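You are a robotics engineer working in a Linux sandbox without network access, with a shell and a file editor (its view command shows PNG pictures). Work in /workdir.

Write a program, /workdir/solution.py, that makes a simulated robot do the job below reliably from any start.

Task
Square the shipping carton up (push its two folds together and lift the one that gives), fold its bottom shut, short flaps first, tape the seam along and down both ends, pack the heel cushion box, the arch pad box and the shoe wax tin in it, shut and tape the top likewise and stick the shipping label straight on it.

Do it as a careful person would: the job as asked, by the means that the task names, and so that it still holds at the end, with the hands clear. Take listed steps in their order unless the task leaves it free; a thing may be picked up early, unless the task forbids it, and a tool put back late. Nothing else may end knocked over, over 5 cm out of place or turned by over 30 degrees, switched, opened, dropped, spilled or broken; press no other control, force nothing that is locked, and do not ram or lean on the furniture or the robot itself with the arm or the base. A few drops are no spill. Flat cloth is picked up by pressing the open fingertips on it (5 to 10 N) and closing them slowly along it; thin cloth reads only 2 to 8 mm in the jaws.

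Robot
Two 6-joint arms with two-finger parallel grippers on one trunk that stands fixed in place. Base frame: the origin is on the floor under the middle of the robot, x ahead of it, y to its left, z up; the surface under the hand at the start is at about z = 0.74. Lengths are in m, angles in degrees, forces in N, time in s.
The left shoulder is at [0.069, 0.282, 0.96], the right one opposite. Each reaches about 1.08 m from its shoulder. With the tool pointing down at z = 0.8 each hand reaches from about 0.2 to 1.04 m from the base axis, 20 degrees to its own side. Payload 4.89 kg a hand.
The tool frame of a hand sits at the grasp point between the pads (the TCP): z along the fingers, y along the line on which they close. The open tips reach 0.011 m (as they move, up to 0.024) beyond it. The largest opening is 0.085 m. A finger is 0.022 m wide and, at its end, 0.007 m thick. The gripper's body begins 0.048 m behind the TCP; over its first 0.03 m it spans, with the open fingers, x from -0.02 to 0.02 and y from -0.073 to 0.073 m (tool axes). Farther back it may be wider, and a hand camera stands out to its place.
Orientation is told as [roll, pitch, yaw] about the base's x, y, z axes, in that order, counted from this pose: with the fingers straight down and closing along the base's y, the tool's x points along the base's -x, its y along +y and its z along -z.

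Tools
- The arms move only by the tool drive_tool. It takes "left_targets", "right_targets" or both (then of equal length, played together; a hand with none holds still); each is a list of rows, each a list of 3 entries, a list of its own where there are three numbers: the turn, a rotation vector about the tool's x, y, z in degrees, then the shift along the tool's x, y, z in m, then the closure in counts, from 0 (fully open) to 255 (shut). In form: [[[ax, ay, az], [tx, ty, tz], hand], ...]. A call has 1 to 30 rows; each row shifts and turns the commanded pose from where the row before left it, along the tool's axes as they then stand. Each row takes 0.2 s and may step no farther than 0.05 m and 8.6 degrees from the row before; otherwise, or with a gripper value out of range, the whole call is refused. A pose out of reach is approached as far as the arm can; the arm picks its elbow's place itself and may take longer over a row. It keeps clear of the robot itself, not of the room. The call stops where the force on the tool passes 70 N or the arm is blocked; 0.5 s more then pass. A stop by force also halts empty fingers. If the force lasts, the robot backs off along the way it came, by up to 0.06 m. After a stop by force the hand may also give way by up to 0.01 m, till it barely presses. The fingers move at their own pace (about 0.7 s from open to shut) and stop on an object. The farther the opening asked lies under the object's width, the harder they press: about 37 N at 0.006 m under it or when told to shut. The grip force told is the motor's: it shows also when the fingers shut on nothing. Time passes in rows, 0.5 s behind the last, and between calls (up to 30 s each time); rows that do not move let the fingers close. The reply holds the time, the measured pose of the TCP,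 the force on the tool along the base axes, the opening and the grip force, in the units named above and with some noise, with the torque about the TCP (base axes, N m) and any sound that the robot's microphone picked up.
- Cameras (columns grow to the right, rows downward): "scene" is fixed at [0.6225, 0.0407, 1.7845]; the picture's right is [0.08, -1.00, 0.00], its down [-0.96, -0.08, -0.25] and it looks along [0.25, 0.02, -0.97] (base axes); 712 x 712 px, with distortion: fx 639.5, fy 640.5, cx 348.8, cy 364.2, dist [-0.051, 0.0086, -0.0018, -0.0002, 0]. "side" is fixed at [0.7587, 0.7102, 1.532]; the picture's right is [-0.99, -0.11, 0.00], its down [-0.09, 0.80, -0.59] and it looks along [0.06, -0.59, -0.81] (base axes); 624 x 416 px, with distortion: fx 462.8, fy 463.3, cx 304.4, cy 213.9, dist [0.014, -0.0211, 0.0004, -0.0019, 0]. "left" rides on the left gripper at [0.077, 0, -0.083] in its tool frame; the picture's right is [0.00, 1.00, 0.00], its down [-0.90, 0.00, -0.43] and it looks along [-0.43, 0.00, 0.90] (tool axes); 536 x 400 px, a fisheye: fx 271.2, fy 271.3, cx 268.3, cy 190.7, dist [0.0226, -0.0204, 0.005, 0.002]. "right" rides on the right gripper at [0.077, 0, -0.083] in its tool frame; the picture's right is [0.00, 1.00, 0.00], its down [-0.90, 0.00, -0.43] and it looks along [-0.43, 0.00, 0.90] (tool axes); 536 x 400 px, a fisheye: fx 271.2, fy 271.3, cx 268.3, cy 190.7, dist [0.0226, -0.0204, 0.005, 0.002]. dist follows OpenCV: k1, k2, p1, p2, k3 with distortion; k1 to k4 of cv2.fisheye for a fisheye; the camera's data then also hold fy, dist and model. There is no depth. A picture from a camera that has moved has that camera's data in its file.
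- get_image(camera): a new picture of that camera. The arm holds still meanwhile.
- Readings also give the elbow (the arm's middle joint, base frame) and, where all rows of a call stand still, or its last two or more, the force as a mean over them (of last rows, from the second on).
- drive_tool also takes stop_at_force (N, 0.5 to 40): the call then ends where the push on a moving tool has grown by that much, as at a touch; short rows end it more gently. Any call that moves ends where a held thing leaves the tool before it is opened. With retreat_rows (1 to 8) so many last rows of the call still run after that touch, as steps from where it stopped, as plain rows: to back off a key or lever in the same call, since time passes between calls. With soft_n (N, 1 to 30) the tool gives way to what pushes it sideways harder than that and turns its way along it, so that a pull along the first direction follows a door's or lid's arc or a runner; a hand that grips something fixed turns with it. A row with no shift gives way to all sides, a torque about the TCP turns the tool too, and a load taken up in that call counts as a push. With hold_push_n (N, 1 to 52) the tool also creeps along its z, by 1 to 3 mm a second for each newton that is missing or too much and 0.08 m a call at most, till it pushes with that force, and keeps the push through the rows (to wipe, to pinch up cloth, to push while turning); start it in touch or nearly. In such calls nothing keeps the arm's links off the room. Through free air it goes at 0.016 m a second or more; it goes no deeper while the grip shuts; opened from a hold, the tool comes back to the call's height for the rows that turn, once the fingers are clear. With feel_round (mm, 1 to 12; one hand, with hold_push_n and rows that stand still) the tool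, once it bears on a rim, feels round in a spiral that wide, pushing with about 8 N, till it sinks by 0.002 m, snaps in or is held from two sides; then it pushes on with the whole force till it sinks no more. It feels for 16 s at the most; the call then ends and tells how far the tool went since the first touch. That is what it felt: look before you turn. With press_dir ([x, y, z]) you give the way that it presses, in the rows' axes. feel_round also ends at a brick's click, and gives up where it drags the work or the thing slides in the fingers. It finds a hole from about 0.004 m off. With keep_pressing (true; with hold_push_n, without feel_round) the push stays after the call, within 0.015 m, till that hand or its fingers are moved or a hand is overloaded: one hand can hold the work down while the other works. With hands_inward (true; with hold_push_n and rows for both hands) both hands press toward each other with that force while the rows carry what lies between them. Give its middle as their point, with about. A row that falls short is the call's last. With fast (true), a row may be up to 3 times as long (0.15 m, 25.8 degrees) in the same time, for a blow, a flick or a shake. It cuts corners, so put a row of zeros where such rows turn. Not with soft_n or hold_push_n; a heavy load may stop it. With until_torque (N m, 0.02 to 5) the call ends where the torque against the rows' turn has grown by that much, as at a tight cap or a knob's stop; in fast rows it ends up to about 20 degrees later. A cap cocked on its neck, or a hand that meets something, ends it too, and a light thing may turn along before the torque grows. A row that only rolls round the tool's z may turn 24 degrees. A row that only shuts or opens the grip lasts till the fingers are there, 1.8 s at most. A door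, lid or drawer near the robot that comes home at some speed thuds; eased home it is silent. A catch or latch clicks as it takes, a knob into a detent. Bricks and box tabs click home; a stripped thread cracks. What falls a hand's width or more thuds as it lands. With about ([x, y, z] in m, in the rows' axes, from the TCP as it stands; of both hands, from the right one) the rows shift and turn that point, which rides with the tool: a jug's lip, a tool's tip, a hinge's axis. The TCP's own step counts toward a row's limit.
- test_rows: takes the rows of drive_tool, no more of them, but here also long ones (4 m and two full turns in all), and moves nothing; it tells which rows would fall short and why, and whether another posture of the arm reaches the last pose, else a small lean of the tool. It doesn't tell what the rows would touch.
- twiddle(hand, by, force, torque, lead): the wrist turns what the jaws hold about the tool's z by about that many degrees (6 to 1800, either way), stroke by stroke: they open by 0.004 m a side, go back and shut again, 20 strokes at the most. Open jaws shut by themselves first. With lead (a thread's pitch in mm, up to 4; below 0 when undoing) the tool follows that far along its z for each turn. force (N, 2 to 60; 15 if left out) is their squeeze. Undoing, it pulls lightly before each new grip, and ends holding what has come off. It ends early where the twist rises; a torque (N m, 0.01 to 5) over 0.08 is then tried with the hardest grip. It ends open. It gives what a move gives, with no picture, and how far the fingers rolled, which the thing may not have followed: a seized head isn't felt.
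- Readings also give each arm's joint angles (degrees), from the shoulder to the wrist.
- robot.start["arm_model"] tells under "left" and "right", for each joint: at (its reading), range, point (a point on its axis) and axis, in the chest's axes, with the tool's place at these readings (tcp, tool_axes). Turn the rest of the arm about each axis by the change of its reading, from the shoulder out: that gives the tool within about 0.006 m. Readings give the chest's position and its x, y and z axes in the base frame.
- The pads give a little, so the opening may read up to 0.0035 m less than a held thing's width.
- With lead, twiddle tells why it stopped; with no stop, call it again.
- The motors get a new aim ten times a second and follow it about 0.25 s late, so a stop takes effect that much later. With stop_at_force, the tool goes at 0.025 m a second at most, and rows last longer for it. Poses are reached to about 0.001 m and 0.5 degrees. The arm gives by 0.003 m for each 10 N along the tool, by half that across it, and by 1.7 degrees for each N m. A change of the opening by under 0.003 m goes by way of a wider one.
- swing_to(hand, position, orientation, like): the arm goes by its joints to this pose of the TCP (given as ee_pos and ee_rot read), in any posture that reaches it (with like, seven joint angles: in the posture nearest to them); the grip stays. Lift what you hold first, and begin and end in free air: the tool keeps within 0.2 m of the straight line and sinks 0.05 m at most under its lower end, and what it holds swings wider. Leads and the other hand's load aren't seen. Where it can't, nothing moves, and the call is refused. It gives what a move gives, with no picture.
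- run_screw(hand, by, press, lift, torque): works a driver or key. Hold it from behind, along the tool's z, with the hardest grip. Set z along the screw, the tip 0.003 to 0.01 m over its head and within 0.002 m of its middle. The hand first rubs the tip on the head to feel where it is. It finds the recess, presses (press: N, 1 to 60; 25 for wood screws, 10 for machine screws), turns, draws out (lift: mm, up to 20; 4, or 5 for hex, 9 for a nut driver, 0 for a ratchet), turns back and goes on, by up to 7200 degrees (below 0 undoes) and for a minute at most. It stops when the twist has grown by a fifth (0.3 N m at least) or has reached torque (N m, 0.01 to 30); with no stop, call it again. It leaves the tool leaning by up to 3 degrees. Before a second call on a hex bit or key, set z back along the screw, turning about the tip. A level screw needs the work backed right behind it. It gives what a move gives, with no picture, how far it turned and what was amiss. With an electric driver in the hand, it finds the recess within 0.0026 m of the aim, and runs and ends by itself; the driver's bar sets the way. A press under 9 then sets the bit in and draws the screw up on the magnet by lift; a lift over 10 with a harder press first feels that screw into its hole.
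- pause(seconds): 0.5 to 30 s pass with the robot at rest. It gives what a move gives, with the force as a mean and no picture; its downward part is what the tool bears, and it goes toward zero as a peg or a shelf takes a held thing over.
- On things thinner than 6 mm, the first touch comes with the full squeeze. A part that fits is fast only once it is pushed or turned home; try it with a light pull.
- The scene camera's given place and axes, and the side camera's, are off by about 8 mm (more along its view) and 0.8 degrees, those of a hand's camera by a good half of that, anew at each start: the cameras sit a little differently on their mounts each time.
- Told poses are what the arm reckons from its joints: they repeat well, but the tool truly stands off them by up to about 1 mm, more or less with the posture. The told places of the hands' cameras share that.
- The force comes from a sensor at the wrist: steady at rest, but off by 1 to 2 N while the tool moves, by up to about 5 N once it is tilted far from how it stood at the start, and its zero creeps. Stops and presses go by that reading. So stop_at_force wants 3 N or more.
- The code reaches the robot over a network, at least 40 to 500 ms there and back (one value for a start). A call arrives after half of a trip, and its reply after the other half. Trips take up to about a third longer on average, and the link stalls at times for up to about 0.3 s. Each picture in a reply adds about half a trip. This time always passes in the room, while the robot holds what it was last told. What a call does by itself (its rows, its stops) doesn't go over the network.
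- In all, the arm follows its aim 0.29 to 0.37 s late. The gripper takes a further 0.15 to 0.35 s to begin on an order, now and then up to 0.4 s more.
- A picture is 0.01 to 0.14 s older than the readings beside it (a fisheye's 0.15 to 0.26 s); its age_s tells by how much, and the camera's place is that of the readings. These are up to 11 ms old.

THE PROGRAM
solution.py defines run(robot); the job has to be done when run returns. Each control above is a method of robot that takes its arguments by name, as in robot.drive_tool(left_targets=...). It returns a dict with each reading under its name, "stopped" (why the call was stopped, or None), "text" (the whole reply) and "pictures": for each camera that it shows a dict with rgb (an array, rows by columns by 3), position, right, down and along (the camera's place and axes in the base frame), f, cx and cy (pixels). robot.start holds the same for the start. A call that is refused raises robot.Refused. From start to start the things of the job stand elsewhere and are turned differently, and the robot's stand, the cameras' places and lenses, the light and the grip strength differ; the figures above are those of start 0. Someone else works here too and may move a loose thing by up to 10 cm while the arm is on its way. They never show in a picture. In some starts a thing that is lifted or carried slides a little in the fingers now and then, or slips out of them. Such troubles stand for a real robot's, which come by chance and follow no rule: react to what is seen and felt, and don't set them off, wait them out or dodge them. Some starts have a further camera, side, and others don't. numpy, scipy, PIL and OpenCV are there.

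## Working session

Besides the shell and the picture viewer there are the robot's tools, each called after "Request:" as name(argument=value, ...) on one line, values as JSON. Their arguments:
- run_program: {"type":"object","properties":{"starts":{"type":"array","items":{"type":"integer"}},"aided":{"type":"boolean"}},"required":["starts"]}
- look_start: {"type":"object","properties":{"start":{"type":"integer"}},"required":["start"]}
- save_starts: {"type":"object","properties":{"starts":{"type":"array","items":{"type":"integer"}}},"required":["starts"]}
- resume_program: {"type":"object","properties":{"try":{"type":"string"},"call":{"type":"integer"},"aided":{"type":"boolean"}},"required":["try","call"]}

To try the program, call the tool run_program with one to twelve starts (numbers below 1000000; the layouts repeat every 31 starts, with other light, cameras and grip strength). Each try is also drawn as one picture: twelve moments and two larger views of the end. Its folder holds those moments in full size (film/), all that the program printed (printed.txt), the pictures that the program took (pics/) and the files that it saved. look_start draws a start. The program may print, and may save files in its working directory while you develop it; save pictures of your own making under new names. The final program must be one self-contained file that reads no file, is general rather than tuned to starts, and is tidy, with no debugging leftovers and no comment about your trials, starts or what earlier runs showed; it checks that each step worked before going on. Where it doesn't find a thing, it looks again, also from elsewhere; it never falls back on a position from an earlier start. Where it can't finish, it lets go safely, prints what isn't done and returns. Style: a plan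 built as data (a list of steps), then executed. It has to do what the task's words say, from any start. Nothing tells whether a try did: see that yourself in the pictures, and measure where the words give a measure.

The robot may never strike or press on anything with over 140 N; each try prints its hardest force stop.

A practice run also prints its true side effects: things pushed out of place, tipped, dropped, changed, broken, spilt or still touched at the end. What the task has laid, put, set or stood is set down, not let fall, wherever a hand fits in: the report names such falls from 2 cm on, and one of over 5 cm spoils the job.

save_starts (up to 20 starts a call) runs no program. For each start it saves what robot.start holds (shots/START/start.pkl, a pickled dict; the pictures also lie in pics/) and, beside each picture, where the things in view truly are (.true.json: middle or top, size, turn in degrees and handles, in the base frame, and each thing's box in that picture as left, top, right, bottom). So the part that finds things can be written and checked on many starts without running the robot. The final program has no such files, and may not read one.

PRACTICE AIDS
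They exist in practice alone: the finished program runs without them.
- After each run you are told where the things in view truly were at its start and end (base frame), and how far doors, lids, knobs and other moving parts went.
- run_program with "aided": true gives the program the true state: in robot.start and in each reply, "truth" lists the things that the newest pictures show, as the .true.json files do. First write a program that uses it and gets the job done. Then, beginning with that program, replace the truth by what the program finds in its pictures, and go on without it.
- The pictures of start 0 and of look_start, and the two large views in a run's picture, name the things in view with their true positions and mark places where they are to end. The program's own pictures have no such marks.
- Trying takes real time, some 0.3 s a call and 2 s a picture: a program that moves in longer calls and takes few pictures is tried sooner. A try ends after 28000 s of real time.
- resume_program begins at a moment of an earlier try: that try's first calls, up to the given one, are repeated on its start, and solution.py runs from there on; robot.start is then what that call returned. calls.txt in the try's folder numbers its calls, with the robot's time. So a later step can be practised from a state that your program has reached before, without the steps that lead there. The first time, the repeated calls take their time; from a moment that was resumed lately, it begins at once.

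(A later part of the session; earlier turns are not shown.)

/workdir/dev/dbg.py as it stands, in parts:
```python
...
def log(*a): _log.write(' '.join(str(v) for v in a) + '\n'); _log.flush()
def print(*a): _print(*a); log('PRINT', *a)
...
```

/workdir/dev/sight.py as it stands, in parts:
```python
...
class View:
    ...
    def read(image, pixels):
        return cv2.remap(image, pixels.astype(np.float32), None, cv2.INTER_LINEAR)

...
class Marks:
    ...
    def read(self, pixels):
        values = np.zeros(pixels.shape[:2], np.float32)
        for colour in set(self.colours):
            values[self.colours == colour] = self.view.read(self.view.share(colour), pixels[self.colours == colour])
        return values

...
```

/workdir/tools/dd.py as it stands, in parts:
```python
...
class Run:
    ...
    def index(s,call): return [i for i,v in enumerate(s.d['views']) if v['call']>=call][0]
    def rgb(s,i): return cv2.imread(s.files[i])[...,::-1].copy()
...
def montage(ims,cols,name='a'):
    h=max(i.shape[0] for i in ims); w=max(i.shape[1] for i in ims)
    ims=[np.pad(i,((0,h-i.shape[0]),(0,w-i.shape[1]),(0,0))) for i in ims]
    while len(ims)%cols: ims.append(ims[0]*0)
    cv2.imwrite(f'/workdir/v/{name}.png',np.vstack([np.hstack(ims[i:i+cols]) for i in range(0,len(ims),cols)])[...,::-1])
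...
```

View /workdir/v/a.png

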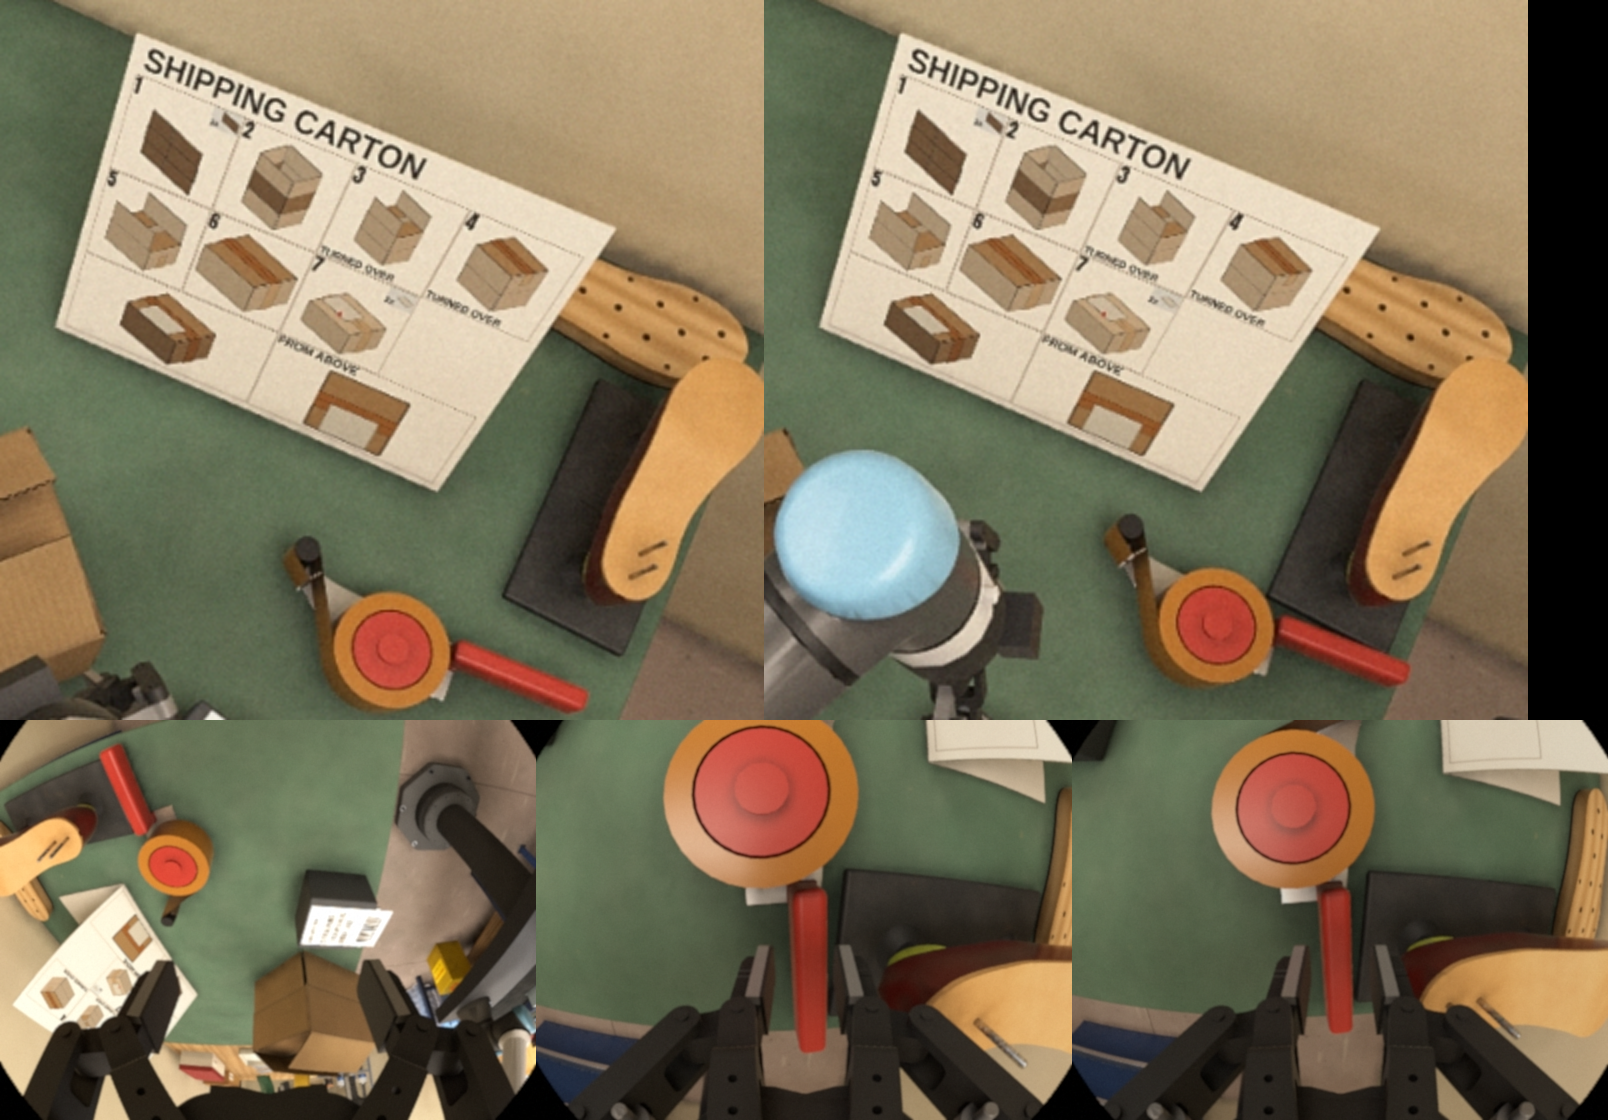

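```bash
cd /workdir && cat > /tmp/v.py <<'E'
exec(open('tools/dd.py').read())
ims=[]
for n,i in (('171',97),('179',107),('181',97),('157',99),('176',97),('155',97)):
    R=Run('050_start'+n); ims.append(R.rgb(i-0 if R.d['views'][i]['name']=='left' else i-1))
    print(n,[R.d['views'][k]['name'] for k in (i-1,i)])
montage(ims,3)
E
python3 /tmp/v.py; sed -n '/^class Gun/,/^class Feeder/p;/^class Article/,/^class Held/p' dev/sight.py
```

```text
171 ['left', 'left']
179 ['left', 'left']
181 ['left', 'left']
157 ['left', 'left']
176 ['left', 'left']
155 ['left', 'left']
class Article(Thing):
    """A box of the order; its place goes on with the height at which it stands and how far it has rolled over."""
    least_share, play, most_turn, righting = 0.45, (0.02, 0.003, 0.01, 15), 25, 0
    form, falls = SQUARE, ((0, 0), (0, 90))

    def __init__(self, name, size, colour):
        super().__init__(name, 0, 0, 0, ORDER_BOARD[2], 0)
        self.size, self.colour = np.array(size), 'printed ' + colour

    def extent(self, rolled):
        return np.abs(rot(X, rolled)) @ self.size

    def shape(self, lift, rolled):
        return [Part(block(Z * (lift + self.extent(rolled)[2] / 2), self.size, rot(X, rolled), self.form), self.colour)]

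    def postures(self, place):
        return [np.r_[place[:2], place[2] + turn, place[3], rolled] for turn, rolled in self.falls] if self.dropped else [place]

    def grip_turns(self):
        return 90, 270


class Tin(Article):
    spread, turns = (0.05, 0.05), np.zeros(1)
    form, falls = ROUND, ((0, 0), (0, 180), *product(range(0, 180, 15), [90]))

    def shape(self, lift, rolled):
        label = Part(block(Z * (lift + self.size[2]), (0.046, 0.046, 0.0004), form=ROUND), 'white')
        return super().shape(lift, rolled) + ([] if rolled else [label])

    def grip_turns(self):
        return super().grip_turns() if self.place[4] == 90 else range(0, 360, 15)


class OrderBoard(Thing):
    def shape(self):
        return [Part(block(Z * ORDER_BOARD[2] / 2, ORDER_BOARD), 'card')]


class Gun(Thing):
class Gun(Thing):
    """The tape gun on its side, placed by its roller: x toward its nose, y toward its blade."""
    """The tape gun on its side, placed by its roller: x toward its nose, y toward its blade."""
    turns, play, most_turn, righting = np.arange(-180, 180, 9), (0.01, 0.001, 0.001, 20), 8, 30
    turns, play, most_turn, righting = np.arange(-180, 180, 9), (0.01, 0.001, 0.001, 20), 8, 30


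    def shape(self):
    def shape(self):
        return placed([Part(block(ROLL + 0.0266 * Z, (0.0726, 0.0726, 0.0004), form=ROUND), 'red'),
        return placed([Part(block(ROLL + 0.0266 * Z, (0.0726, 0.0726, 0.0004), form=ROUND), 'red'),
                       Part(block(HANDLE, (0.126, 0.0197, 0.0234)), 'red'),
                       Part(block(HANDLE, (0.126, 0.0197, 0.0234)), 'red'),
                       Part(block(ROLL, (0.104, 0.104, 0.051), form=ROUND), None, False),
                       Part(block(ROLL, (0.104, 0.104, 0.051), form=ROUND), None, False),
                       Part(block(vec(-0.02, 0.01, 0), (0.064, 0.044, 0.058)), None, False)], Z * GUN_HEIGHT, EYE)
                       Part(block(vec(-0.02, 0.01, 0), (0.064, 0.044, 0.058)), None, False)], Z * GUN_HEIGHT, EYE)


    def shape_in_hand(self):
    def shape_in_hand(self):
        return self.shape()[:1]
        return self.shape()[:1]


    def sidestep(self):
    def sidestep(self):
        """The fingers come up against the roll, which keeps the gun from tipping between them."""
        """The fingers come up against the roll, which keeps the gun from tipping between them."""
        return self.axes()[:, 0] * 0.009
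        return self.axes()[:, 0] * 0.009




class Label(Thing):
class Label(Thing):
    """The shipping label; its place goes on with the height at which it lies."""
    """The shipping label; its place goes on with the height at which it lies."""
    turns = np.arange(-60, 61, 10)
    turns = np.arange(-60, 61, 10)


    def shape(self, height):
    def shape(self, height):
        return [Part(block(Z * height, (LABEL_LENGTH, LABEL_WIDTH, 0.0004)), 'white')]
        return [Part(block(Z * height, (LABEL_LENGTH, LABEL_WIDTH, 0.0004)), 'white')]




class Feeder(Label):
class Feeder(Label):
    """The label feeder, placed by the label that it holds out."""
    spread = Label.spread + (0.003,)

    def shape(self, height):
        body = block(vec(0.014, 0, height / 2 - 0.0005), (0.118, 0.12, height - 0.001))
        return super().shape(height) + [Part(body, None, False)]


class Held(Thing):
```

View /workdir/v/a.png

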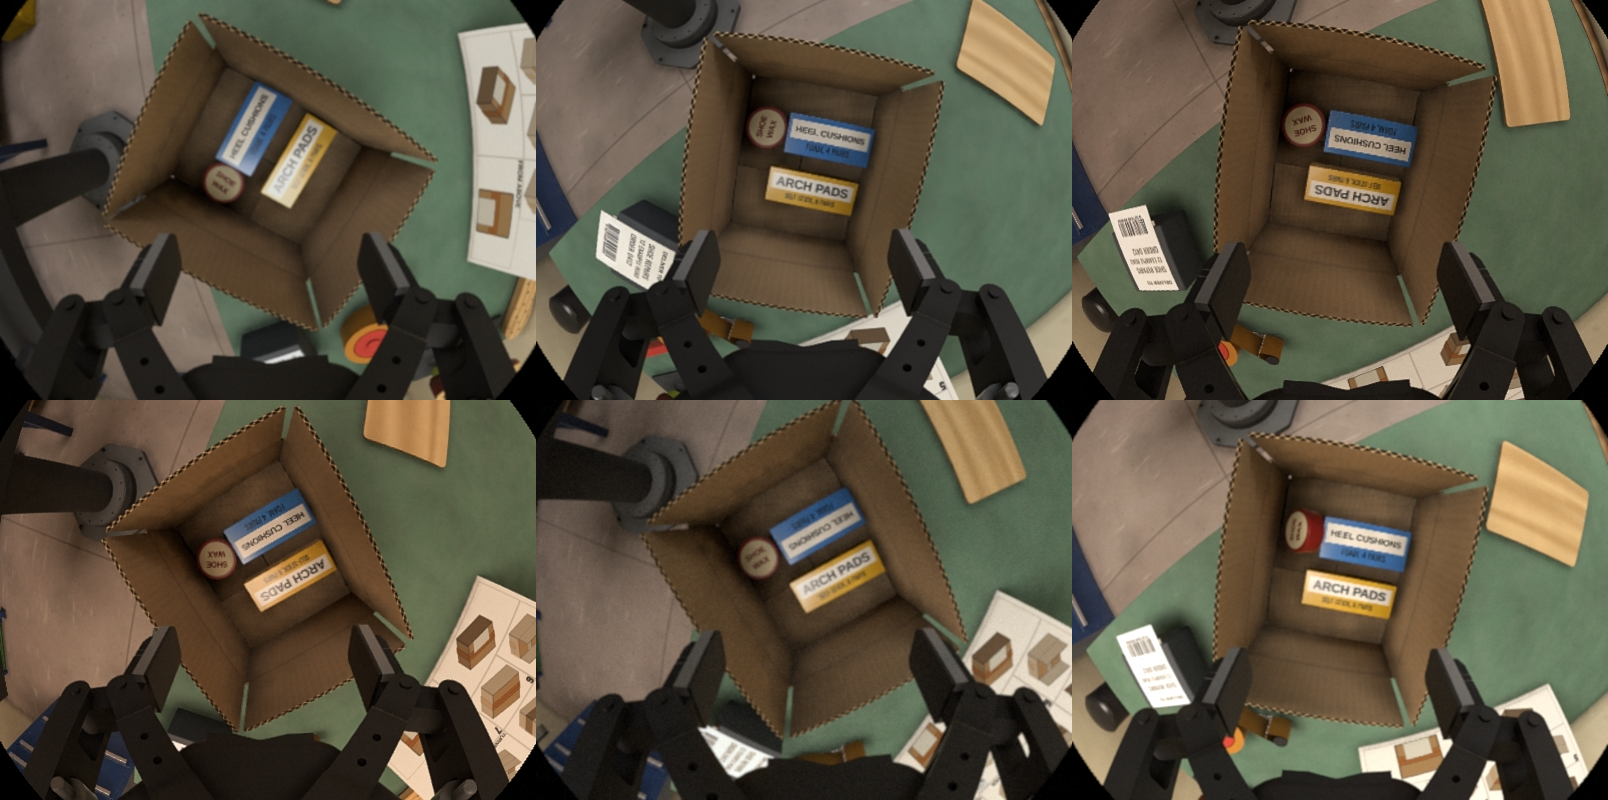

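```bash
cd /workdir && sed -n '/^class View/,/^def refine/p' dev/sight.py | head -230; sed -n '/== step 14/,/== step 17/p' runs/050_start155/log.txt | cut -c1-200
```

```text
class View:
    """A picture, its camera, and a mask of where the arms leave it free."""

    def __init__(self, name, picture, arms, fixes, mats):
        self.name, self.fixes, self.maps = name, fixes, {}
        self.told = np.array(picture['position']), np.array([picture[k] for k in ('right', 'down', 'along')])
        self.focus, self.centre = vec(picture['f'], picture.get('fy', picture['f'])), vec(picture['cx'], picture['cy'])
        self.fisheye = picture.get('model') == 'fisheye'
        self.dist = np.r_[picture.get('dist', []), np.zeros(5)]
        logs = np.log(cv2.GaussianBlur(np.asarray(picture['rgb'], np.float32), (0, 0), 0.8) + 4)
        self.tone = logs @ np.array([[1, 0, 0], [-1, 1, 1], [0, -1, 0]], np.float32)
        self.free = self.mask(arms)
        if name not in mats:
            mats[name] = self.mat_tone()
        self.tone += (MAT_TONE - mats[name]).astype(np.float32)

    def pose(self, fix=None):
        fix = self.fixes[self.name] if fix is None else fix
        position, axes = self.told
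        return position + fix[:3] @ axes, Rotation.from_rotvec(fix[3:], degrees=True).as_matrix() @ axes

    def project(self, points, fix=None):
        position, axes = self.pose(fix)
        x, y, z = np.moveaxis((points - position) @ axes.T, -1, 0)
        k = self.dist
        if self.fisheye:
            r = np.hypot(x, y) + 1e-12
            a = np.arctan2(r, z)
            b = np.minimum(a * a, 1.8)
            scale = a * (1 + b * (k[0] + b * (k[1] + b * (k[2] + b * k[3])))) / r
            flat = x * scale, y * scale
        else:
            x, y = x / np.maximum(z, 1e-3), y / np.maximum(z, 1e-3)
            b = np.minimum(x * x + y * y, 1)
            scale = 1 + b * (k[0] + b * (k[1] + b * k[4]))
            flat = x * scale + 2 * k[2] * x * y + k[3] * (b + 2 * x * x), y * scale + k[2] * (b + 2 * y * y) + 2 * k[3] * x * y
        return np.stack(flat, -1) * self.focus + self.centre

    def mask(self, arms):
        free = np.zeros(self.tone.shape[:2], np.uint8)
        cv2.circle(free, tuple(self.centre.astype(int)), int(self.focus[0] * (1.03 if self.fisheye else 2)), 1, -1)
        free[:3], free[-3:], free[:, :3], free[:, -3:] = 0, 0, 0, 0
        eye, axes = self.pose()
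        rays = arms[:, :3] - eye
        distance = np.linalg.norm(rays, axis=1)
        ahead = (rays @ axes[2] > 0.3 * distance) & (distance > arms[:, 3] + 0.015)
        rays, radius = rays[ahead] / distance[ahead, None], ((arms[:, 3] + 0.004) / distance + 0.008)[ahead]
        across = np.cross(rays, axes[0])
        rims = rays[:, None] + 2 * radius[:, None, None] * (ROUND[0, ::3, :2] @ np.stack([across, np.cross(rays, across)], 1))
        for rim in self.project(eye + rims):
            cv2.fillConvexPoly(free, rim.clip(-5000, 5000).astype(np.int32), 0)
        return free.astype(np.float32)

    def mat_tone(self):
        """The colour of the green bench mat, which serves as the white balance."""
        grid = np.stack(np.meshgrid(np.arange(0.62, 1.0, 0.01), np.arange(-0.55, 0.6, 0.01), TABLE), -1).reshape(-1, 1, 3)
        pixels = self.project(grid)
        tones = self.read(self.tone, pixels)[self.read(self.free, pixels) > 0.5]
        tones = tones[(tones[:, 1] > np.median(tones[:, 1]) - 0.25) & (tones[:, 2] > np.median(tones[:, 2]) - 0.8)]
        return np.median(tones[tones[:, 0] < np.percentile(tones[:, 0], 40)], axis=0)

    @staticmethod
    def read(image, pixels):
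        return cv2.remap(image, pixels.astype(np.float32), None, cv2.INTER_LINEAR)

    def share(self, colour):
        """For each pixel, from 0 to 1, how much it shows of a colour."""
        if colour not in self.maps and colour.startswith('printed '):
            ground = self.share(colour.split()[1])
            near = cv2.dilate(cv2.blur(ground, (3, 3)), cv2.getStructuringElement(cv2.MORPH_ELLIPSE, (25, 25)))
            both = np.maximum(ground, self.share('white') * ramp(near, 0.2, 0.6))
            self.maps[colour] = cv2.morphologyEx(both, cv2.MORPH_CLOSE, np.ones((3, 3), np.uint8))
        elif colour not in self.maps:
            *weights, low, high = COLOURS[colour]
            lit = ramp(self.tone[..., 2] + np.maximum(self.tone[..., 0], 0)
                       + np.maximum(-self.tone[..., 1], 0), -1.3, -0.9)
            self.maps[colour] = (ramp(self.tone @ np.array(weights), low, high) * lit).astype(np.float32)
        return self.maps[colour]

    def cover(self, points, colour):
        """The part of some points at which a colour shows."""
        pixels = self.project(points)
        return (self.read(self.share(colour), pixels) * self.read(self.free, pixels) > 0.5).mean()

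    def tape_contrast(self, points, normal):
        """How much more amber the inner two of four points on a face are than the outer two; None if they aren't seen."""
        pixels = self.project(points[None])
        if unit(self.pose()[0] - points[1]) @ normal < 0.25 or self.read(self.free, pixels).min() < 0.5:
            return None
        amber = self.read(cv2.blur(self.tone[..., 1], (3, 3)), pixels)[0]
        return amber[1:3].min() - amber[::3].mean()

    def outline(self, parts, others=(), spacing=0.008):
        """Points where a shape stands out against its background, as shares between two of its corners."""
        eye, rows, first = self.pose()[0], [], 0
        for index, part in enumerate(parts):
            n = part.corners.shape[1]
            if part.outlined:
                normals, points = faces(part.corners)
                front, flat = ((eye - points) * normals).sum(1) > 0, part.corners.reshape(-1, 3)
                for i in range(n):
                    j = (i + 1) % n
                    for a, b, face in ((i, j, n), (n + i, n + j, n + 1), (j, n + j, j)):
                        count = int(np.linalg.norm(flat[a] - flat[b]) / spacing + 0.6) if front[i] != front[face] else 0
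                        rows += [(first + a, first + b, (c + 0.5) / count, index) for c in range(count)]
            first += 2 * n
        marks = Marks(self, np.array(rows).reshape(-1, 4), parts)
        colours = np.array([str(part.colour) for part in parts])
        keep = np.ones(len(rows), bool)
        for offset in (0.5, 3):
            rays = marks.points + marks.outward * (offset * marks.pixel)[:, None] - eye
            for part in parts:
                depth = ray_depths(eye, rays, part.corners)
                keep &= (depth == np.inf) | ((depth > 0.97) & (colours[marks.part] != str(part.colour)))
            for part in others:
                keep &= ray_depths(eye, rays, part.corners) > 0.97
        return Marks(self, marks.rows[keep], parts)


class Marks:
    """Outline points of a shape in one view, and where the picture shows an edge near each."""

    def __init__(self, view, rows, parts):
        self.view, self.rows, self.part = view, rows, rows[:, 3].astype(int)
        self.colours = np.array([str(part.colour) for part in parts])[self.part]
        corners = all_corners(parts)
        self.points = self.at(corners)
        rays = self.points - view.pose()[0]
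        self.pixel = np.linalg.norm(rays, axis=1) / view.focus[0]
        self.along = corners[rows[:, 1].astype(int)] - self.points
        outward = np.cross(self.along, rays)
        middles = np.array([part.corners.mean((0, 1)) for part in parts])[self.part]
        side = np.sign(((self.points - middles) * outward).sum(1))
        self.outward = outward * (side / np.linalg.norm(outward, axis=1))[:, None]

    def at(self, corners):
        a, b = corners[self.rows[:, 0].astype(int)], corners[self.rows[:, 1].astype(int)]
        return a + (b - a) * self.rows[:, 2:3]

    def read(self, pixels):
        values = np.zeros(pixels.shape[:2], np.float32)
        for colour in set(self.colours):
            values[self.colours == colour] = self.view.read(self.view.share(colour), pixels[self.colours == colour])
        return values

    def measure(self, reach):
        """Looks for the edge within reach of each point."""
        view, count = self.view, len(self.rows)
        start = view.project(self.points)
        tangent = view.project(self.points + 0.01 * self.along) - start
        tangent /= np.linalg.norm(tangent, axis=1)[:, None] + 1e-12
        self.normal = tangent[:, ::-1] * (1, -1)
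        self.normal *= np.sign(((view.project(self.points + 0.001 * self.outward) - start) * self.normal).sum(1))[:, None]
        steps = np.clip(reach / self.pixel, 3, 40)[:, None] * np.linspace(-2, 2, 49)
        pixels = start[:, None] + steps[..., None] * self.normal[:, None]
        profile = sum(self.read(pixels + shift * tangent[:, None]) for shift in (-1.5, 0, 1.5)) / 3
        sums = np.cumsum(profile, axis=1)
        middle = np.arange(12, 37)
        narrow, wide = ((2 * sums[:, middle] - sums[:, middle - w] - sums[:, middle + w] - profile[:, middle]
                         + profile[:, middle - w]) / w for w in (4, 11))
        best = np.argmax(np.minimum(narrow * 1.5, wide) * (1 - 0.3 * np.linspace(-1, 1, 25) ** 2) + 0.3 * narrow, axis=1)
        index = np.arange(count)
        near = (best + 12)[:, None] + np.arange(-9, 9)
        drop = np.maximum(profile[index[:, None], near] - profile[index[:, None], near + 1], 0) ** 1.5
        drop *= np.hanning(20)[1:-1]
        offset = ((steps[index[:, None], near] + steps[index[:, None], near + 1]) / 2 * drop).sum(1) / (drop.sum(1) + 1e-9)
        self.edge = start + (offset - [EDGE_BLEED[colour] for colour in self.colours])[:, None] * self.normal
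        self.seen = view.read(view.free, pixels[:, 16:33:8]).min(1) > 0.5
        self.found = self.seen & (wide[index, best] > 0.25)
        return self

    def errors(self, corners, fix=None):
        """Distances in pixels between the shape's outline and the edges found."""
        return ((self.view.project(self.at(corners), fix) - self.edge) * self.normal).sum(1)[self.found]


Fit = namedtuple('Fit', 'place share firmness seen')


def measured_marks(views, parts, others, reach):
    marks = [view.outline(parts, others) for view in views]
    return [m.measure(reach) for m in marks if len(m.rows)]


def refine(thing, place, views, others=(), rigid=False):
== step 14 pack the heel cushion box after call 211 rss 328
      choose [np.float64(0.072), 0] 0.015
212 438.0 take:1550/tr/ap[24] |l 870 446 857 F-0.4 0.9 0.7 o72.5
   loc#32 heel cush 867.3 439.9 -43.4 9.0 0.0 | sh 0.59 fm 19 n 92 fits 4 cpu 0.4
216 441.3 take:1552[3] |l 865 441 817 F0.4 0.3 0.6 o72.5
217 443.9 take:1553[2] |l 866 440 776 F-0.2 0.5 1.2 o72.5
218 446.2 take:1554/gr[1] |l 866 440 777 F-0.1 0.8 1.0 o51.1
219 447.8 take:1564[4] |l 857 440 847 F0.2 0.1 -0.8 o51.1
   HELD#33 heel cushion box 0.9 4.0 0.5 -0.7 share 1.00 firm 13 seen 33
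222 452.9 pack:1752/tr/ap[14] |l 724 72 990 F0.3 0.4 -0.3 o51.1
   loc#34 carton 734.5 30.5 50.1 88.7 0.8 1.8 270.0 | sh 0.76 fm 74 n 229 fits 1 cpu 0.1
   HELD#35 heel cushion box 1.4 4.7 0.5 -0.3 share 1.00 firm 14 seen 34
228 464.1 pack:1755[11] |l 728 80 824 F-0.6 -0.2 -0.2 o51.1
229 467.8 set_down:1597[19] |l 729 80 776 F-0.2 0.4 0.7 o51.1 STOP in row 15 (left hand): the force on the tool changed
230 469.2 set_down:1604/gr[1] |l 729 80 776 F-0.5 0.7 0.0 o64.4
231 471.4 pack:1760[7] |l 724 75 994 F-0.3 0.6 0.6 o64.4
232 474.6 is_packed:1134/tr[11] |l 742 26 1024 F0.3 0.5 0.4 o85.0
   cover printed blue free 1.00 blue 0.167 yellow 0.000 red 0.000 view 83
== step 15 pack the arch pad box after call 234 rss 328
      choose [0.07, 0] 0.010
235 482.0 take:1550/tr/ap[24] |l 812 387 857 F-0.9 0.5 0.5 o70.6
   loc#36 arch pad  812.4 381.5 -43.2 9.0 0.0 | sh 0.52 fm 17 n 87 fits 4 cpu 0.4
239 485.4 take:1552[3] |l 809 384 818 F-0.3 1.3 0.8 o70.6
240 488.0 take:1553[2] |l 812 382 777 F-0.2 1.0 0.8 o70.6
241 490.3 take:1554/gr[1] |l 812 382 777 F-0.9 1.0 0.8 o45.6
242 491.9 take:1564[4] |l 801 382 847 F-0.1 0.5 -0.8 o45.6
   HELD#37 arch pad box 1.1 3.9 1.1 0.5 share 0.94 firm 12 seen 32
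245 497.6 pack:1752/tr/ap[17] |l 776 24 990 F0.3 0.7 -0.2 o45.2
   loc#38 carton 734.4 35.0 48.6 88.7 0.8 1.8 270.0 | sh 0.74 fm 55 n 209 fits 4 cpu 0.7
   HELD#39 arch pad box 2.0 5.3 4.2 1.4 share 0.97 firm 13 seen 33
251 509.3 pack:1755[11] |l 778 30 828 F-0.3 1.0 -0.2 o45.2
252 512.7 set_down:1597[19] |l 778 29 784 F0.7 1.0 0.5 o45.2 STOP in row 14 (left hand): the force on the tool changed
253 514.1 set_down:1604/gr[1] |l 778 29 784 F0.3 0.5 0.2 o58.5
254 516.3 pack:1760[7] |l 776 28 995 F-0.2 1.0 -0.5 o58.5
255 519.4 is_packed:1134/tr[11] |l 743 31 1024 F0.8 0.9 -0.9 o85.0
   cover printed yellow free 1.00 blue 0.184 yellow 0.164 red 0.000 view 90
== step 16 pack the shoe wax tin after call 257 rss 328
258 524.9 take:1550/tr/ap[15] |l 775 338 855 F0.9 0.5 0.0 o75.3
   loc#40 shoe wax  762.0 321.5 0.0 9.0 0.0 | sh 0.70 fm 25 n 132 fits 4 cpu 0.3
262 528.1 take:1552[3] |l 768 328 816 F0.7 0.5 0.5 o75.3
263 530.7 take:1553[2] |l 763 322 777 F0.2 0.8 0.2 o75.3
264 533.0 take:1554/gr[1] |l 763 322 778 F0.5 0.9 2.2 o55.8
265 534.6 take:1564[4] |l 752 322 847 F0.6 0.8 -1.3 o55.8
   HELD#41 shoe wax tin -2.0 3.5 0.4 -1.1 share 1.00 firm 10 seen 44
268 539.2 pack:1752/tr/ap[11] |l 678 25 990 F0.8 1.4 -0.9 o55.8
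   loc#42 carton 737.1 34.4 48.5 88.7 0.8 1.8 270.0 | sh 0.86 fm 72 n 199 fits 1 cpu 0.1
   HELD#43 shoe wax tin -0.2 3.2 -1.5 1.5 share 0.91 firm 9 seen 45
274 550.6 pack:1755[11] |l 673 17 821 F0.9 1.3 -0.6 o55.8
275 552.9 set_down:1597[19] |l 672 16 798 F1.1 0.9 -1.0 o55.8 STOP in row 8 (left hand): the force on the tool changed 
276 554.6 set_down:1597[13] |l 672 16 790 F1.2 0.5 1.1 o55.8 STOP in row 5 (left hand): the force on the tool changed 
277 556.0 set_down:1604/gr[1] |l 672 16 790 F1.2 0.7 0.1 o67.1
278 558.2 pack:1760[7] |l 676 20 995 F0.5 0.4 -0.3 o67.1
279 562.0 is_packed:1134/tr[14] |l 745 30 1023 F0.3 0.7 -0.5 o85.0
   cover printed red free 1.00 blue 0.181 yellow 0.168 red 0.058 view 97
== step 17 fold the short top flaps after call 281 rss 328
```

```bash
cd /workdir && ls runs/050_start155/ runs/050_start155/film | head -40; sed -n 1,60p dev/sight.py; cat dev/dbg.py | head -170
```

```text
runs/050_start155/:
calls.txt
dump.pkl
film
film.png
log.txt
pics
printed.txt
solution.py

runs/050_start155/film:
00_0s.png
01_58s.png
02_128s.png
03_179s.png
04_241s.png
05_381s.png
06_430s.png
07_526s.png
08_586s.png
09_639s.png
10_748s.png
11_788s.png


# ------------------------------------------------------------------ shapes

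BOARD, LENGTH, WIDTH, FLAP = 0.0035, 0.22, 0.18, 0.09
SHORT_HINGE, LONG_HINGE = 0.047, 0.051
HALF_LENGTH, HALF_WIDTH, HALF_HEIGHT = LENGTH / 2 + BOARD, WIDTH / 2 + BOARD, LONG_HINGE + BOARD / 2
LYING, BOTTOM_UP, TURNED, TOP_UP = 0, 90, 180, 270
FLAPS_OPEN, SHORT_FOLDED, LONG_FOLDED, FLAPS_SHUT = FLAP_STATES = (0, 0), (72, 0), (85, 50), (90, 90)
LABEL_LENGTH, LABEL_WIDTH, FEEDER_HEIGHT = 0.138, 0.092, 0.075
ORDER_BOARD = vec(0.15, 0.22, 0.009)
ROLL, HANDLE, GUN_HEIGHT = vec(-0.1063, 0.0623, 0), vec(-0.2324, 0.0346, 0), 0.029
SQUARE = np.array([[[-1, -1, z], [1, -1, z], [1, 1, z], [-1, 1, z]] for z in (-1, 1)]) / 2
ROUND = np.array([[[cosd(a), sind(a), z] for a in range(0, 360, 12)] for z in (-1, 1)]) / 2

Part = namedtuple('Part', 'corners colour outlined', defaults=(None, True))


def block(centre, size, R=EYE, form=SQUARE):
    return centre + (form * size) @ R.T


def placed(parts, origin, R):
    return [part._replace(corners=origin + part.corners @ R.T) for part in parts]


def all_corners(parts):
    return np.vstack([part.corners.reshape(-1, 3) for part in parts])


def carton_parts(shear, bottom, top):
    """Walls and flaps round the carton's middle: x toward its top, y along it, z from front to back."""
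    slant = vec(0, -cosd(shear), sind(shear))
    parts = []
    for sign in (-1, 1):
        for is_long, along, out, middle in ((0, slant, np.cross(slant, X), Y * LENGTH / 2), (1, Y, Z, slant * WIDTH / 2)):
            length, hinge = (LENGTH, LONG_HINGE) if is_long else (WIDTH, SHORT_HINGE)
            out, middle = sign * out, sign * (middle + out * BOARD / 2)
            parts.append(Part(block(middle, (2 * hinge, length + 0.002, BOARD), np.column_stack([X, along, out])), 'card'))
            for end, angles in ((-X, bottom), (X, top)):
                c, s = cosd(angles[is_long]), sind(angles[is_long])
                axes = np.column_stack([end * c - out * s, along, out * c + end * s])
                centre = middle + end * hinge + axes[:, 0] * FLAP / 2
                parts.append(Part(block(centre, (FLAP, length - 0.005, BOARD), axes), 'card'))
    return parts


class Thing:
    """Something on the bench: place is x, y, yaw and whatever else its shape depends on."""
    spread, grain, least_share = (0.05, 0.05, 30), 0.008, 0.6
    turns = np.arange(-90, 90, 12)

    def __init__(self, name, *place):
        self.name, self.place = name, np.array(place or (0, 0, 0), float)
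        self.elsewhere, self.dropped = [], False

    def foot(self):
        return vec(self.place[0], self.place[1], TABLE)

    def middle(self):


# ==== development harness (not part of the final program)
import sys, pickle, base64, zlib, time, traceback
from copy import deepcopy
_log = open('log.txt', 'w')
_print = print
def log(*a): _log.write(' '.join(str(v) for v in a) + '\n'); _log.flush()
def print(*a): _print(*a); log('PRINT', *a)
np.set_printoptions(precision=1, suppress=True, linewidth=200)
FALLBACK = False
RESUME = None
D = dict(n=0, truth={}, views=[], fits=[], states={})
def mm(v): return ' '.join('%.1f' % (x * 1000) for x in v)
def nn(v, f='%.1f'): return ' '.join(f % x for x in v)
def caller():
    f = sys._getframe(2); tag = ''
    while f.f_code.co_name in ('play', 'move', 'travel', 'grip', 'roll', 'lay', 'approach', 'pause', 'shoot', 'find', 'bear_down', '<listcomp>', 'call', '_shoot'):
        if f.f_code.co_name in ('travel', 'grip', 'approach', 'find'): tag += '/' + f.f_code.co_name[:2]
        f = f.f_back
    return '%s:%d%s' % (f.f_code.co_name, f.f_lineno, tag)
class Spy:
    def __init__(s, robot): s.r = robot; s.start = robot.start; s.Refused = robot.Refused
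    def __getattr__(s, name):
        def call(**kw):
            who = caller(); l = getattr(s.r, name)(**kw); D['n'] += 1
            if l.get('truth'):
                for t in l['truth']: D['truth'][t['name']] = t
                D['fresh'] = {t['name'] for t in l['truth']} | D.get('fresh', set())
            if name == 'get_image': return l
            D['fresh'] = set()
            hs = [h for h in HANDS if h + '_targets' in kw]
            if name == 'pause' and kw['seconds'] < 0.6: return l
            out = '%3d %5.1f %s[%d]' % (D['n'], l['t'], who, len(kw[hs[0] + '_targets']) if hs else 0)
            for h in hs or HANDS:
                out += ' |%s %s F%s o%.1f' % (h[0], nn(np.array(l[h + '_ee_pos']) * 1000, '%.0f'), nn(l[h + '_contact_force']), l[h + '_opening'] * 1000)
            if who.startswith(('take', 'tape')) and 'right' in hs: out += ' T%s g%.0f' % (nn(l['right_ft_torque'], '%.2f'), l['right_grip_force'])
            if l.get('stopped'): out += ' STOP ' + str(l['stopped'])[8:60]
            for ln in l['text'].split('\n'):
                if 'heard' in ln or 'reach' in ln: out += ' ' + ln[:150]
            log(out)
            return l
        return call
def true_place(th):
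    T = D['truth']
    if isinstance(th, Carton):
        g = lambda n: T.get('shipping carton ' + n)
        if 'shipping carton' not in D['fresh'] or not (g('back wall') and g('left wall') and g('right wall')): return None
        mid = (np.array(T['shipping carton']['centre']) + g('back wall')['centre']) / 2
        a = np.array(g('left wall')['centre']) - g('right wall')['centre']
        end = 'bottom' if th.tipped == BOTTOM_UP else 'top'
        fl = [np.mean([(g('%s %s flap' % (s, end)) or {'now': np.nan})['now'] for s in ss]) for ss in (('left', 'right'), ('front', 'back'))] if th.is_standing() else [0, 0]
        return np.r_[mid[:2], np.degrees(np.arctan2(-a[0], a[1])), g('left wall')['now'], fl, th.tipped]
    name = {'tape gun': 'red tape gun', 'label feeder': 'shipping label', 'label': 'shipping label'}.get(th.name, th.name)
    if name not in D['fresh']: return None
    t = T[name]; c = np.array(t['centre']); y = t['yaw']
    if isinstance(th, Gun): c = c - yawed(y) @ vec(-0.1425, 0.0515, 0)
    if isinstance(th, Label): y += 90
    if isinstance(th, Feeder) and abs(c[2] - 0.815) > 0.003: return None
    y = th.place[2] + wrap(y - th.place[2], 180 if not isinstance(th, Gun) else 360)
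    if isinstance(th, Tin): y = th.place[2]
    return np.r_[c[:2], y, th.place[3:]]
_settle = Rig.settle
def settle(self, hands):
    before = dict(self.aim); _settle(self, hands)
    for h in hands:
        if self.aim[h] is not before[h]: log('   SYNC', h, mm(self.aim[h].p - before[h].p), nn(turn_between(before[h].R, self.aim[h].R)))
Rig.settle = settle
def tell():
    o = []
    for n, t in D['truth'].items():
        if n not in D['fresh']: continue
        m = n.replace('shipping ', '').replace('carton ', '')
        if 'now' in t:
            if abs(t['now']) > 0.6 and 'back wall' not in m and 'right wall' not in m: o.append('%s=%.0f' % (''.join(w[0] for w in m.split()), t['now']))
        elif n == 'shipping carton': o.append('z%.0f tilt%s' % (t['centre'][2] * 1000, t.get('tilt')))
    return ' '.join(sorted(o))
_View = View.__init__
def _view_init(self, name, picture, arms, fixes, mats):
    self.index = len(D['views'])
    D['views'].append(dict(name=name, call=D['n'], picture={k: v for k, v in picture.items() if k != 'rgb'}, arms=arms.astype(np.float32), mats=dict(mats)))
    _View(self, name, picture, arms, fixes, mats)
View.__init__ = _view_init
_refine = refine
def refine(thing, place, views, others=(), *a, **k):
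    fit = _refine(thing, place, views, others, *a, **k)
    D['last'] = D.get('last', []) + [fit]
    if isinstance(thing, Held):
        D['fits'].append(dict(call=D['n'], thing=deepcopy(thing), views=[v.index for v in views], others=others, fixes=deepcopy(views[0].fixes), truth=deepcopy(D['truth'])))
        log('   HELD#%d' % (len(D['fits']) - 1), thing.name, mm(fit.place[:3]), '%.1f share %.2f firm %.0f seen %d' % (fit.place[3], fit.share, fit.firmness, fit.seen))
    return fit
_locate = Bench.locate
def locate(self, thing, views, *a, **k):
    D['last'] = []; before = thing.place.copy(); c0 = time.process_time()
    rec = dict(call=D['n'], thing=deepcopy(thing), views=[v.index for v in views], others=self.others(thing), fixes=deepcopy(self.fixes), args=(a, k))
    ok = _locate(self, thing, views, *a, **k)
    tp = true_place(thing); rec.update(true=tp, result=thing.place.copy(), ok=ok); D['fits'].append(rec)
    fit = next((f for f in D['last'] if np.array_equal(f.place[:3], thing.place[:3])), None) or max(D['last'], key=lambda f: f.share)
    out = '   %s#%d %s %s %s | sh %.2f fm %.0f n %d fits %d cpu %.1f' % ('loc' if ok else 'NOTFOUND', len(D['fits']) - 1, thing.name[:9], mm(thing.place[:2]), nn(thing.place[2:] * ([1, 1000, 1][:len(thing.place) - 2] if len(thing.place) in (4, 5) else 1)), fit.share, fit.firmness, fit.seen, len(D['last']), time.process_time() - c0)
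    bad = False
    if tp is not None:
        e = thing.place - tp; out += ' | err %s %s' % (mm(e[:2]), nn(e[2:6] if isinstance(thing, Carton) else e[2:3]))
        bad = np.linalg.norm(e[:2]) > 0.007 or abs(e[2]) > 4 or (isinstance(thing, Carton) and (abs(e[3]) > 6 or np.abs(e[4:6]).max() > 25))
        if isinstance(thing, Carton): out += ' ' + tell()
        if bad: out += ' BAD'
        if FALLBACK and (bad or (not ok and not k.get('region'))): thing.place = tp; ok = True; out += ' ->truth'
    if bad or not ok or isinstance(thing, Carton) or not any(thing is t for t in self.things) or np.linalg.norm(thing.place[:2] - before[:2]) > 0.003: log(out)
    return ok
Bench.locate = locate
_contrast = View.tape_contrast
def _tc(self, points, normal):
    c = _contrast(self, points, normal); D.setdefault('tc', []).append('%s%s' % ('|' * (self.name == 'scene'), '-' if c is None else '%.0f' % (c * 100))); return c
View.tape_contrast = _tc
_cover = View.cover
def _cv(self, points, colour):
    log('   cover', colour, 'free %.2f' % self.read(self.free, self.project(points)).mean(), ' '.join('%s %.3f' % (c, _cover(self, points, 'printed ' + c)) for c in ('blue', 'yellow', 'red')), 'view', self.index)
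    return _cover(self, points, colour)
View.cover = _cv
_require = require
def require(condition, complaint):
    _require(condition, complaint)
_choose = Rig.choose
def choose(self, options, stations, ignore=(), enough=0.02):
    o = _choose(self, options, stations, ignore, enough)
    if not isinstance(o, Pose) and self.leeway(stations(o), ignore) < 0.02: log('      choose', o if not isinstance(o, tuple) else [v for v in o if np.isscalar(v)], '%.3f' % self.leeway(stations(o), ignore))
    return o
Rig.choose = choose
class _P(pickle.Pickler):
    def persistent_id(s, o):
        if isinstance(o, Spy): return 'robot'
        if isinstance(o, View): return 'none'
        if isinstance(o, type) and globals().get(o.__name__) is o and o.__module__ == Job.__module__: return 'cls:' + o.__name__
        if isinstance(o, dict) and 'pictures' in o and 'left_ee_pos' in o: return 'reading'
def freeze(o):
    import io; b = io.BytesIO(); _P(b).dump(o); return b.getvalue()
def thaw(b, robot=None):
    import io
    class U(pickle.Unpickler):
        def persistent_load(s, i): return None if i == 'none' else robot if i == 'robot' else robot and robot.start if i == 'reading' else globals()[i[4:]]
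    return U(io.BytesIO(b)).load()
def dump():
    b = freeze({k: D[k] for k in ('views', 'fits', 'states')}); open('dump.pkl', 'wb').write(b)
def _watched(number, step):
    def action(job, *a):
        D['states'][D['n']] = (number, freeze(job)); dump()
        log('== step', number, step.title, 'after call', D['n'], 'rss', __import__('resource').getrusage(0).ru_maxrss >> 10)
        try: return step.action(job, *a)
        except Exception as e:
            log('FAILURE', e, [(f.name, f.lineno) for f in traceback.extract_tb(e.__traceback__)][1:]); raise
        finally:
            if D.get('tc'): log('   tape', ' '.join(D.pop('tc')))
    return step._replace(action=action)
PLAN = [_watched(i, s) for i, s in enumerate(PLAN)]
_run, _Job = run, Job.__init__
def run(robot):
    global PLAN
    spy = Spy(robot)
    if RESUME:
        D['n'], number, blob = pickle.loads(zlib.decompress(base64.b64decode(RESUME)))
        def init(self, robot):
            _Job(self, robot); self.__dict__.update(thaw(blob, spy).__dict__); Bench.calibrate = lambda self, views: None
        Job.__init__ = init; PLAN = PLAN[number:]
    if globals().get('LAST_STEP'): PLAN = PLAN[:len(PLAN) - (STEPS - 1 - LAST_STEP)]
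    try: _run(spy)
    except Exception: log(traceback.format_exc()); raise
    finally: dump()
STEPS = len(PLAN)
```

```bash
cd /workdir && cat > /tmp/q.py <<'E'
import numpy as np,re,glob
T={173:((735,147),-40,(727,194),(780,142),(677,127)),179:((738,155),-39,(730,202),(780,149),(676,138)),166:((733,41),-40,(727,86),(776,35),(675,22)),
155:((736,30),-41,(730,75),(778,24),(676,14)),157:((735,28),-39,(728,73),(778,21),(675,7)),160:((737,50),-38,(728,97),(779,46),(676,28)),163:((736,41),-40,(729,86),(778,33),(674,22)),
168:((736,-69),-39,(728,-23),(778,-77),(675,-89)),171:((733,-35),-41,(727,10),(776,-42),(672,-52)),176:((733,-3),-39,(728,42),(777,-10),(672,-25)),181:((734,42),-40,(728,88),(776,36),(672,22))}
for s,(c,y,*a) in T.items():
    t=np.radians(y+180); u=np.array([np.cos(t),np.sin(t)]); v=np.array([-u[1],u[0]])
    r=[(np.subtract(p,c)@u,np.subtract(p,c)@v) for p in a]
    L=open('runs/050_start%d/log.txt'%s).read(); L=L[L.index('== step 13'):L.index('== step 17') if '== step 17' in L else None]
    e=np.array([[float(x) for x in m] for m in re.findall(r'loc#\d+ carton (\S+) (\S+) (\S+)',L)])
    print(s,' '.join('(%5.1f %5.1f)'%p for p in r),'gap %.1f'%(r[2][1]-27.5-r[0][1]-55),'| est',' '.join('(%4.1f %4.1f %4.1f)'%((p[:2]-c)@u,(p[:2]-c)@v,p[2]-90-y) for p in e))
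E
python3 /tmp/q.py
```

```text
173 ( 36.3 -30.9) (-37.7 -25.1) ( 31.6  52.6) gap 1.0 | est (-0.9 -0.8 -50.7) (-0.6 -0.0 -1.2) ( 3.2  1.9 -0.2) ( 0.4 -1.2 -1.7) ( 2.9 -1.6 -1.7) (-0.5 -2.2 -2.1)
179 ( 35.8 -31.5) (-36.4 -21.8) ( 37.5  52.2) gap 1.2 | est ( 1.4  1.4 -51.3) ( 3.1  1.2 -1.9) ( 3.6  1.4 -2.2) ( 5.0  2.6 -1.8) ( 5.5  0.6 -2.8) ( 4.6 -3.6 -3.4) ( 4.7 -0.9 -2.6)
166 ( 33.5 -30.6) (-36.8 -23.0) ( 32.2  51.8) gap -0.0 | est (-5.2 -2.0 -50.6) (-3.2  0.5 -0.2) (-0.9  0.9 -0.2) ( 0.1 -1.6 -1.0) (-2.8 -4.4 -1.2)
155 ( 34.1 -30.0) (-35.6 -23.0) ( 34.8  51.4) gap -1.0 | est (-0.6 -1.0 -49.9) ( 0.2 -0.6  0.8) ( 1.5  0.6  1.1) ( 4.5 -2.7 -0.4) ( 2.1 -4.0 -0.5)
157 ( 33.8 -30.6) (-37.8 -21.6) ( 33.4  54.1) gap 2.1 | est (-1.2 -3.6 -51.6) (-0.4 -0.9 -1.2) ( 2.0  0.6 -0.9) ( 2.3 -0.7 -1.4) ( 0.7 -3.1 -2.0) (-0.1 -3.4 -2.0)
160 ( 36.0 -31.5) (-35.6 -22.7) ( 34.5  54.9) gap 3.9 | est ( 0.5 -2.5 -52.2) ( 2.7 -0.3 -2.1) ( 6.1  0.0 -2.1) ( 6.5 -0.5 -2.4) ( 3.4 -1.9 -2.7)
163 ( 34.3 -30.0) (-37.3 -20.9) ( 35.3  54.4) gap 1.9 | est (-3.0 -0.0 -49.4) (-1.4  1.8 -0.3) ( 0.5  1.2 -0.7) ( 1.2 -0.5 -1.1) (-0.0 -0.1 -1.0)
168 ( 35.2 -30.7) (-37.7 -20.2) ( 34.8  53.9) gap 2.1 | est ( 0.6 -4.0 -51.6) ( 1.7 -1.0 -1.0) ( 3.6 -0.5 -1.0) ( 3.9 -1.6 -1.1) ( 2.4 -2.7 -1.4)
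171 ( 34.1 -30.0) (-37.0 -22.9) ( 34.9  52.8) gap 0.4 | est (-4.2 -1.1 -48.6) (-4.6  0.5  0.7) (-1.7  1.0  1.6) (-1.9 -2.1  0.3) (-2.2 -4.2 -0.4)
176 ( 32.2 -31.8) (-38.6 -22.3) ( 33.6  55.5) gap 4.8 | est (-5.0 -0.8 -51.4) (-4.2  1.6 -1.6) (-3.6  1.6 -1.5) (-3.4 -0.1 -1.8) (-2.9 -0.3 -1.9)
181 ( 34.2 -31.4) (-36.0 -22.4) ( 34.6  55.2) gap 4.1 | est (-1.8 -0.3 -50.6) (-2.2 -0.4  0.0) (-1.1 -0.0 -0.2) (-0.0 -1.1 -0.4) (-1.6 -2.6 -0.5)
```

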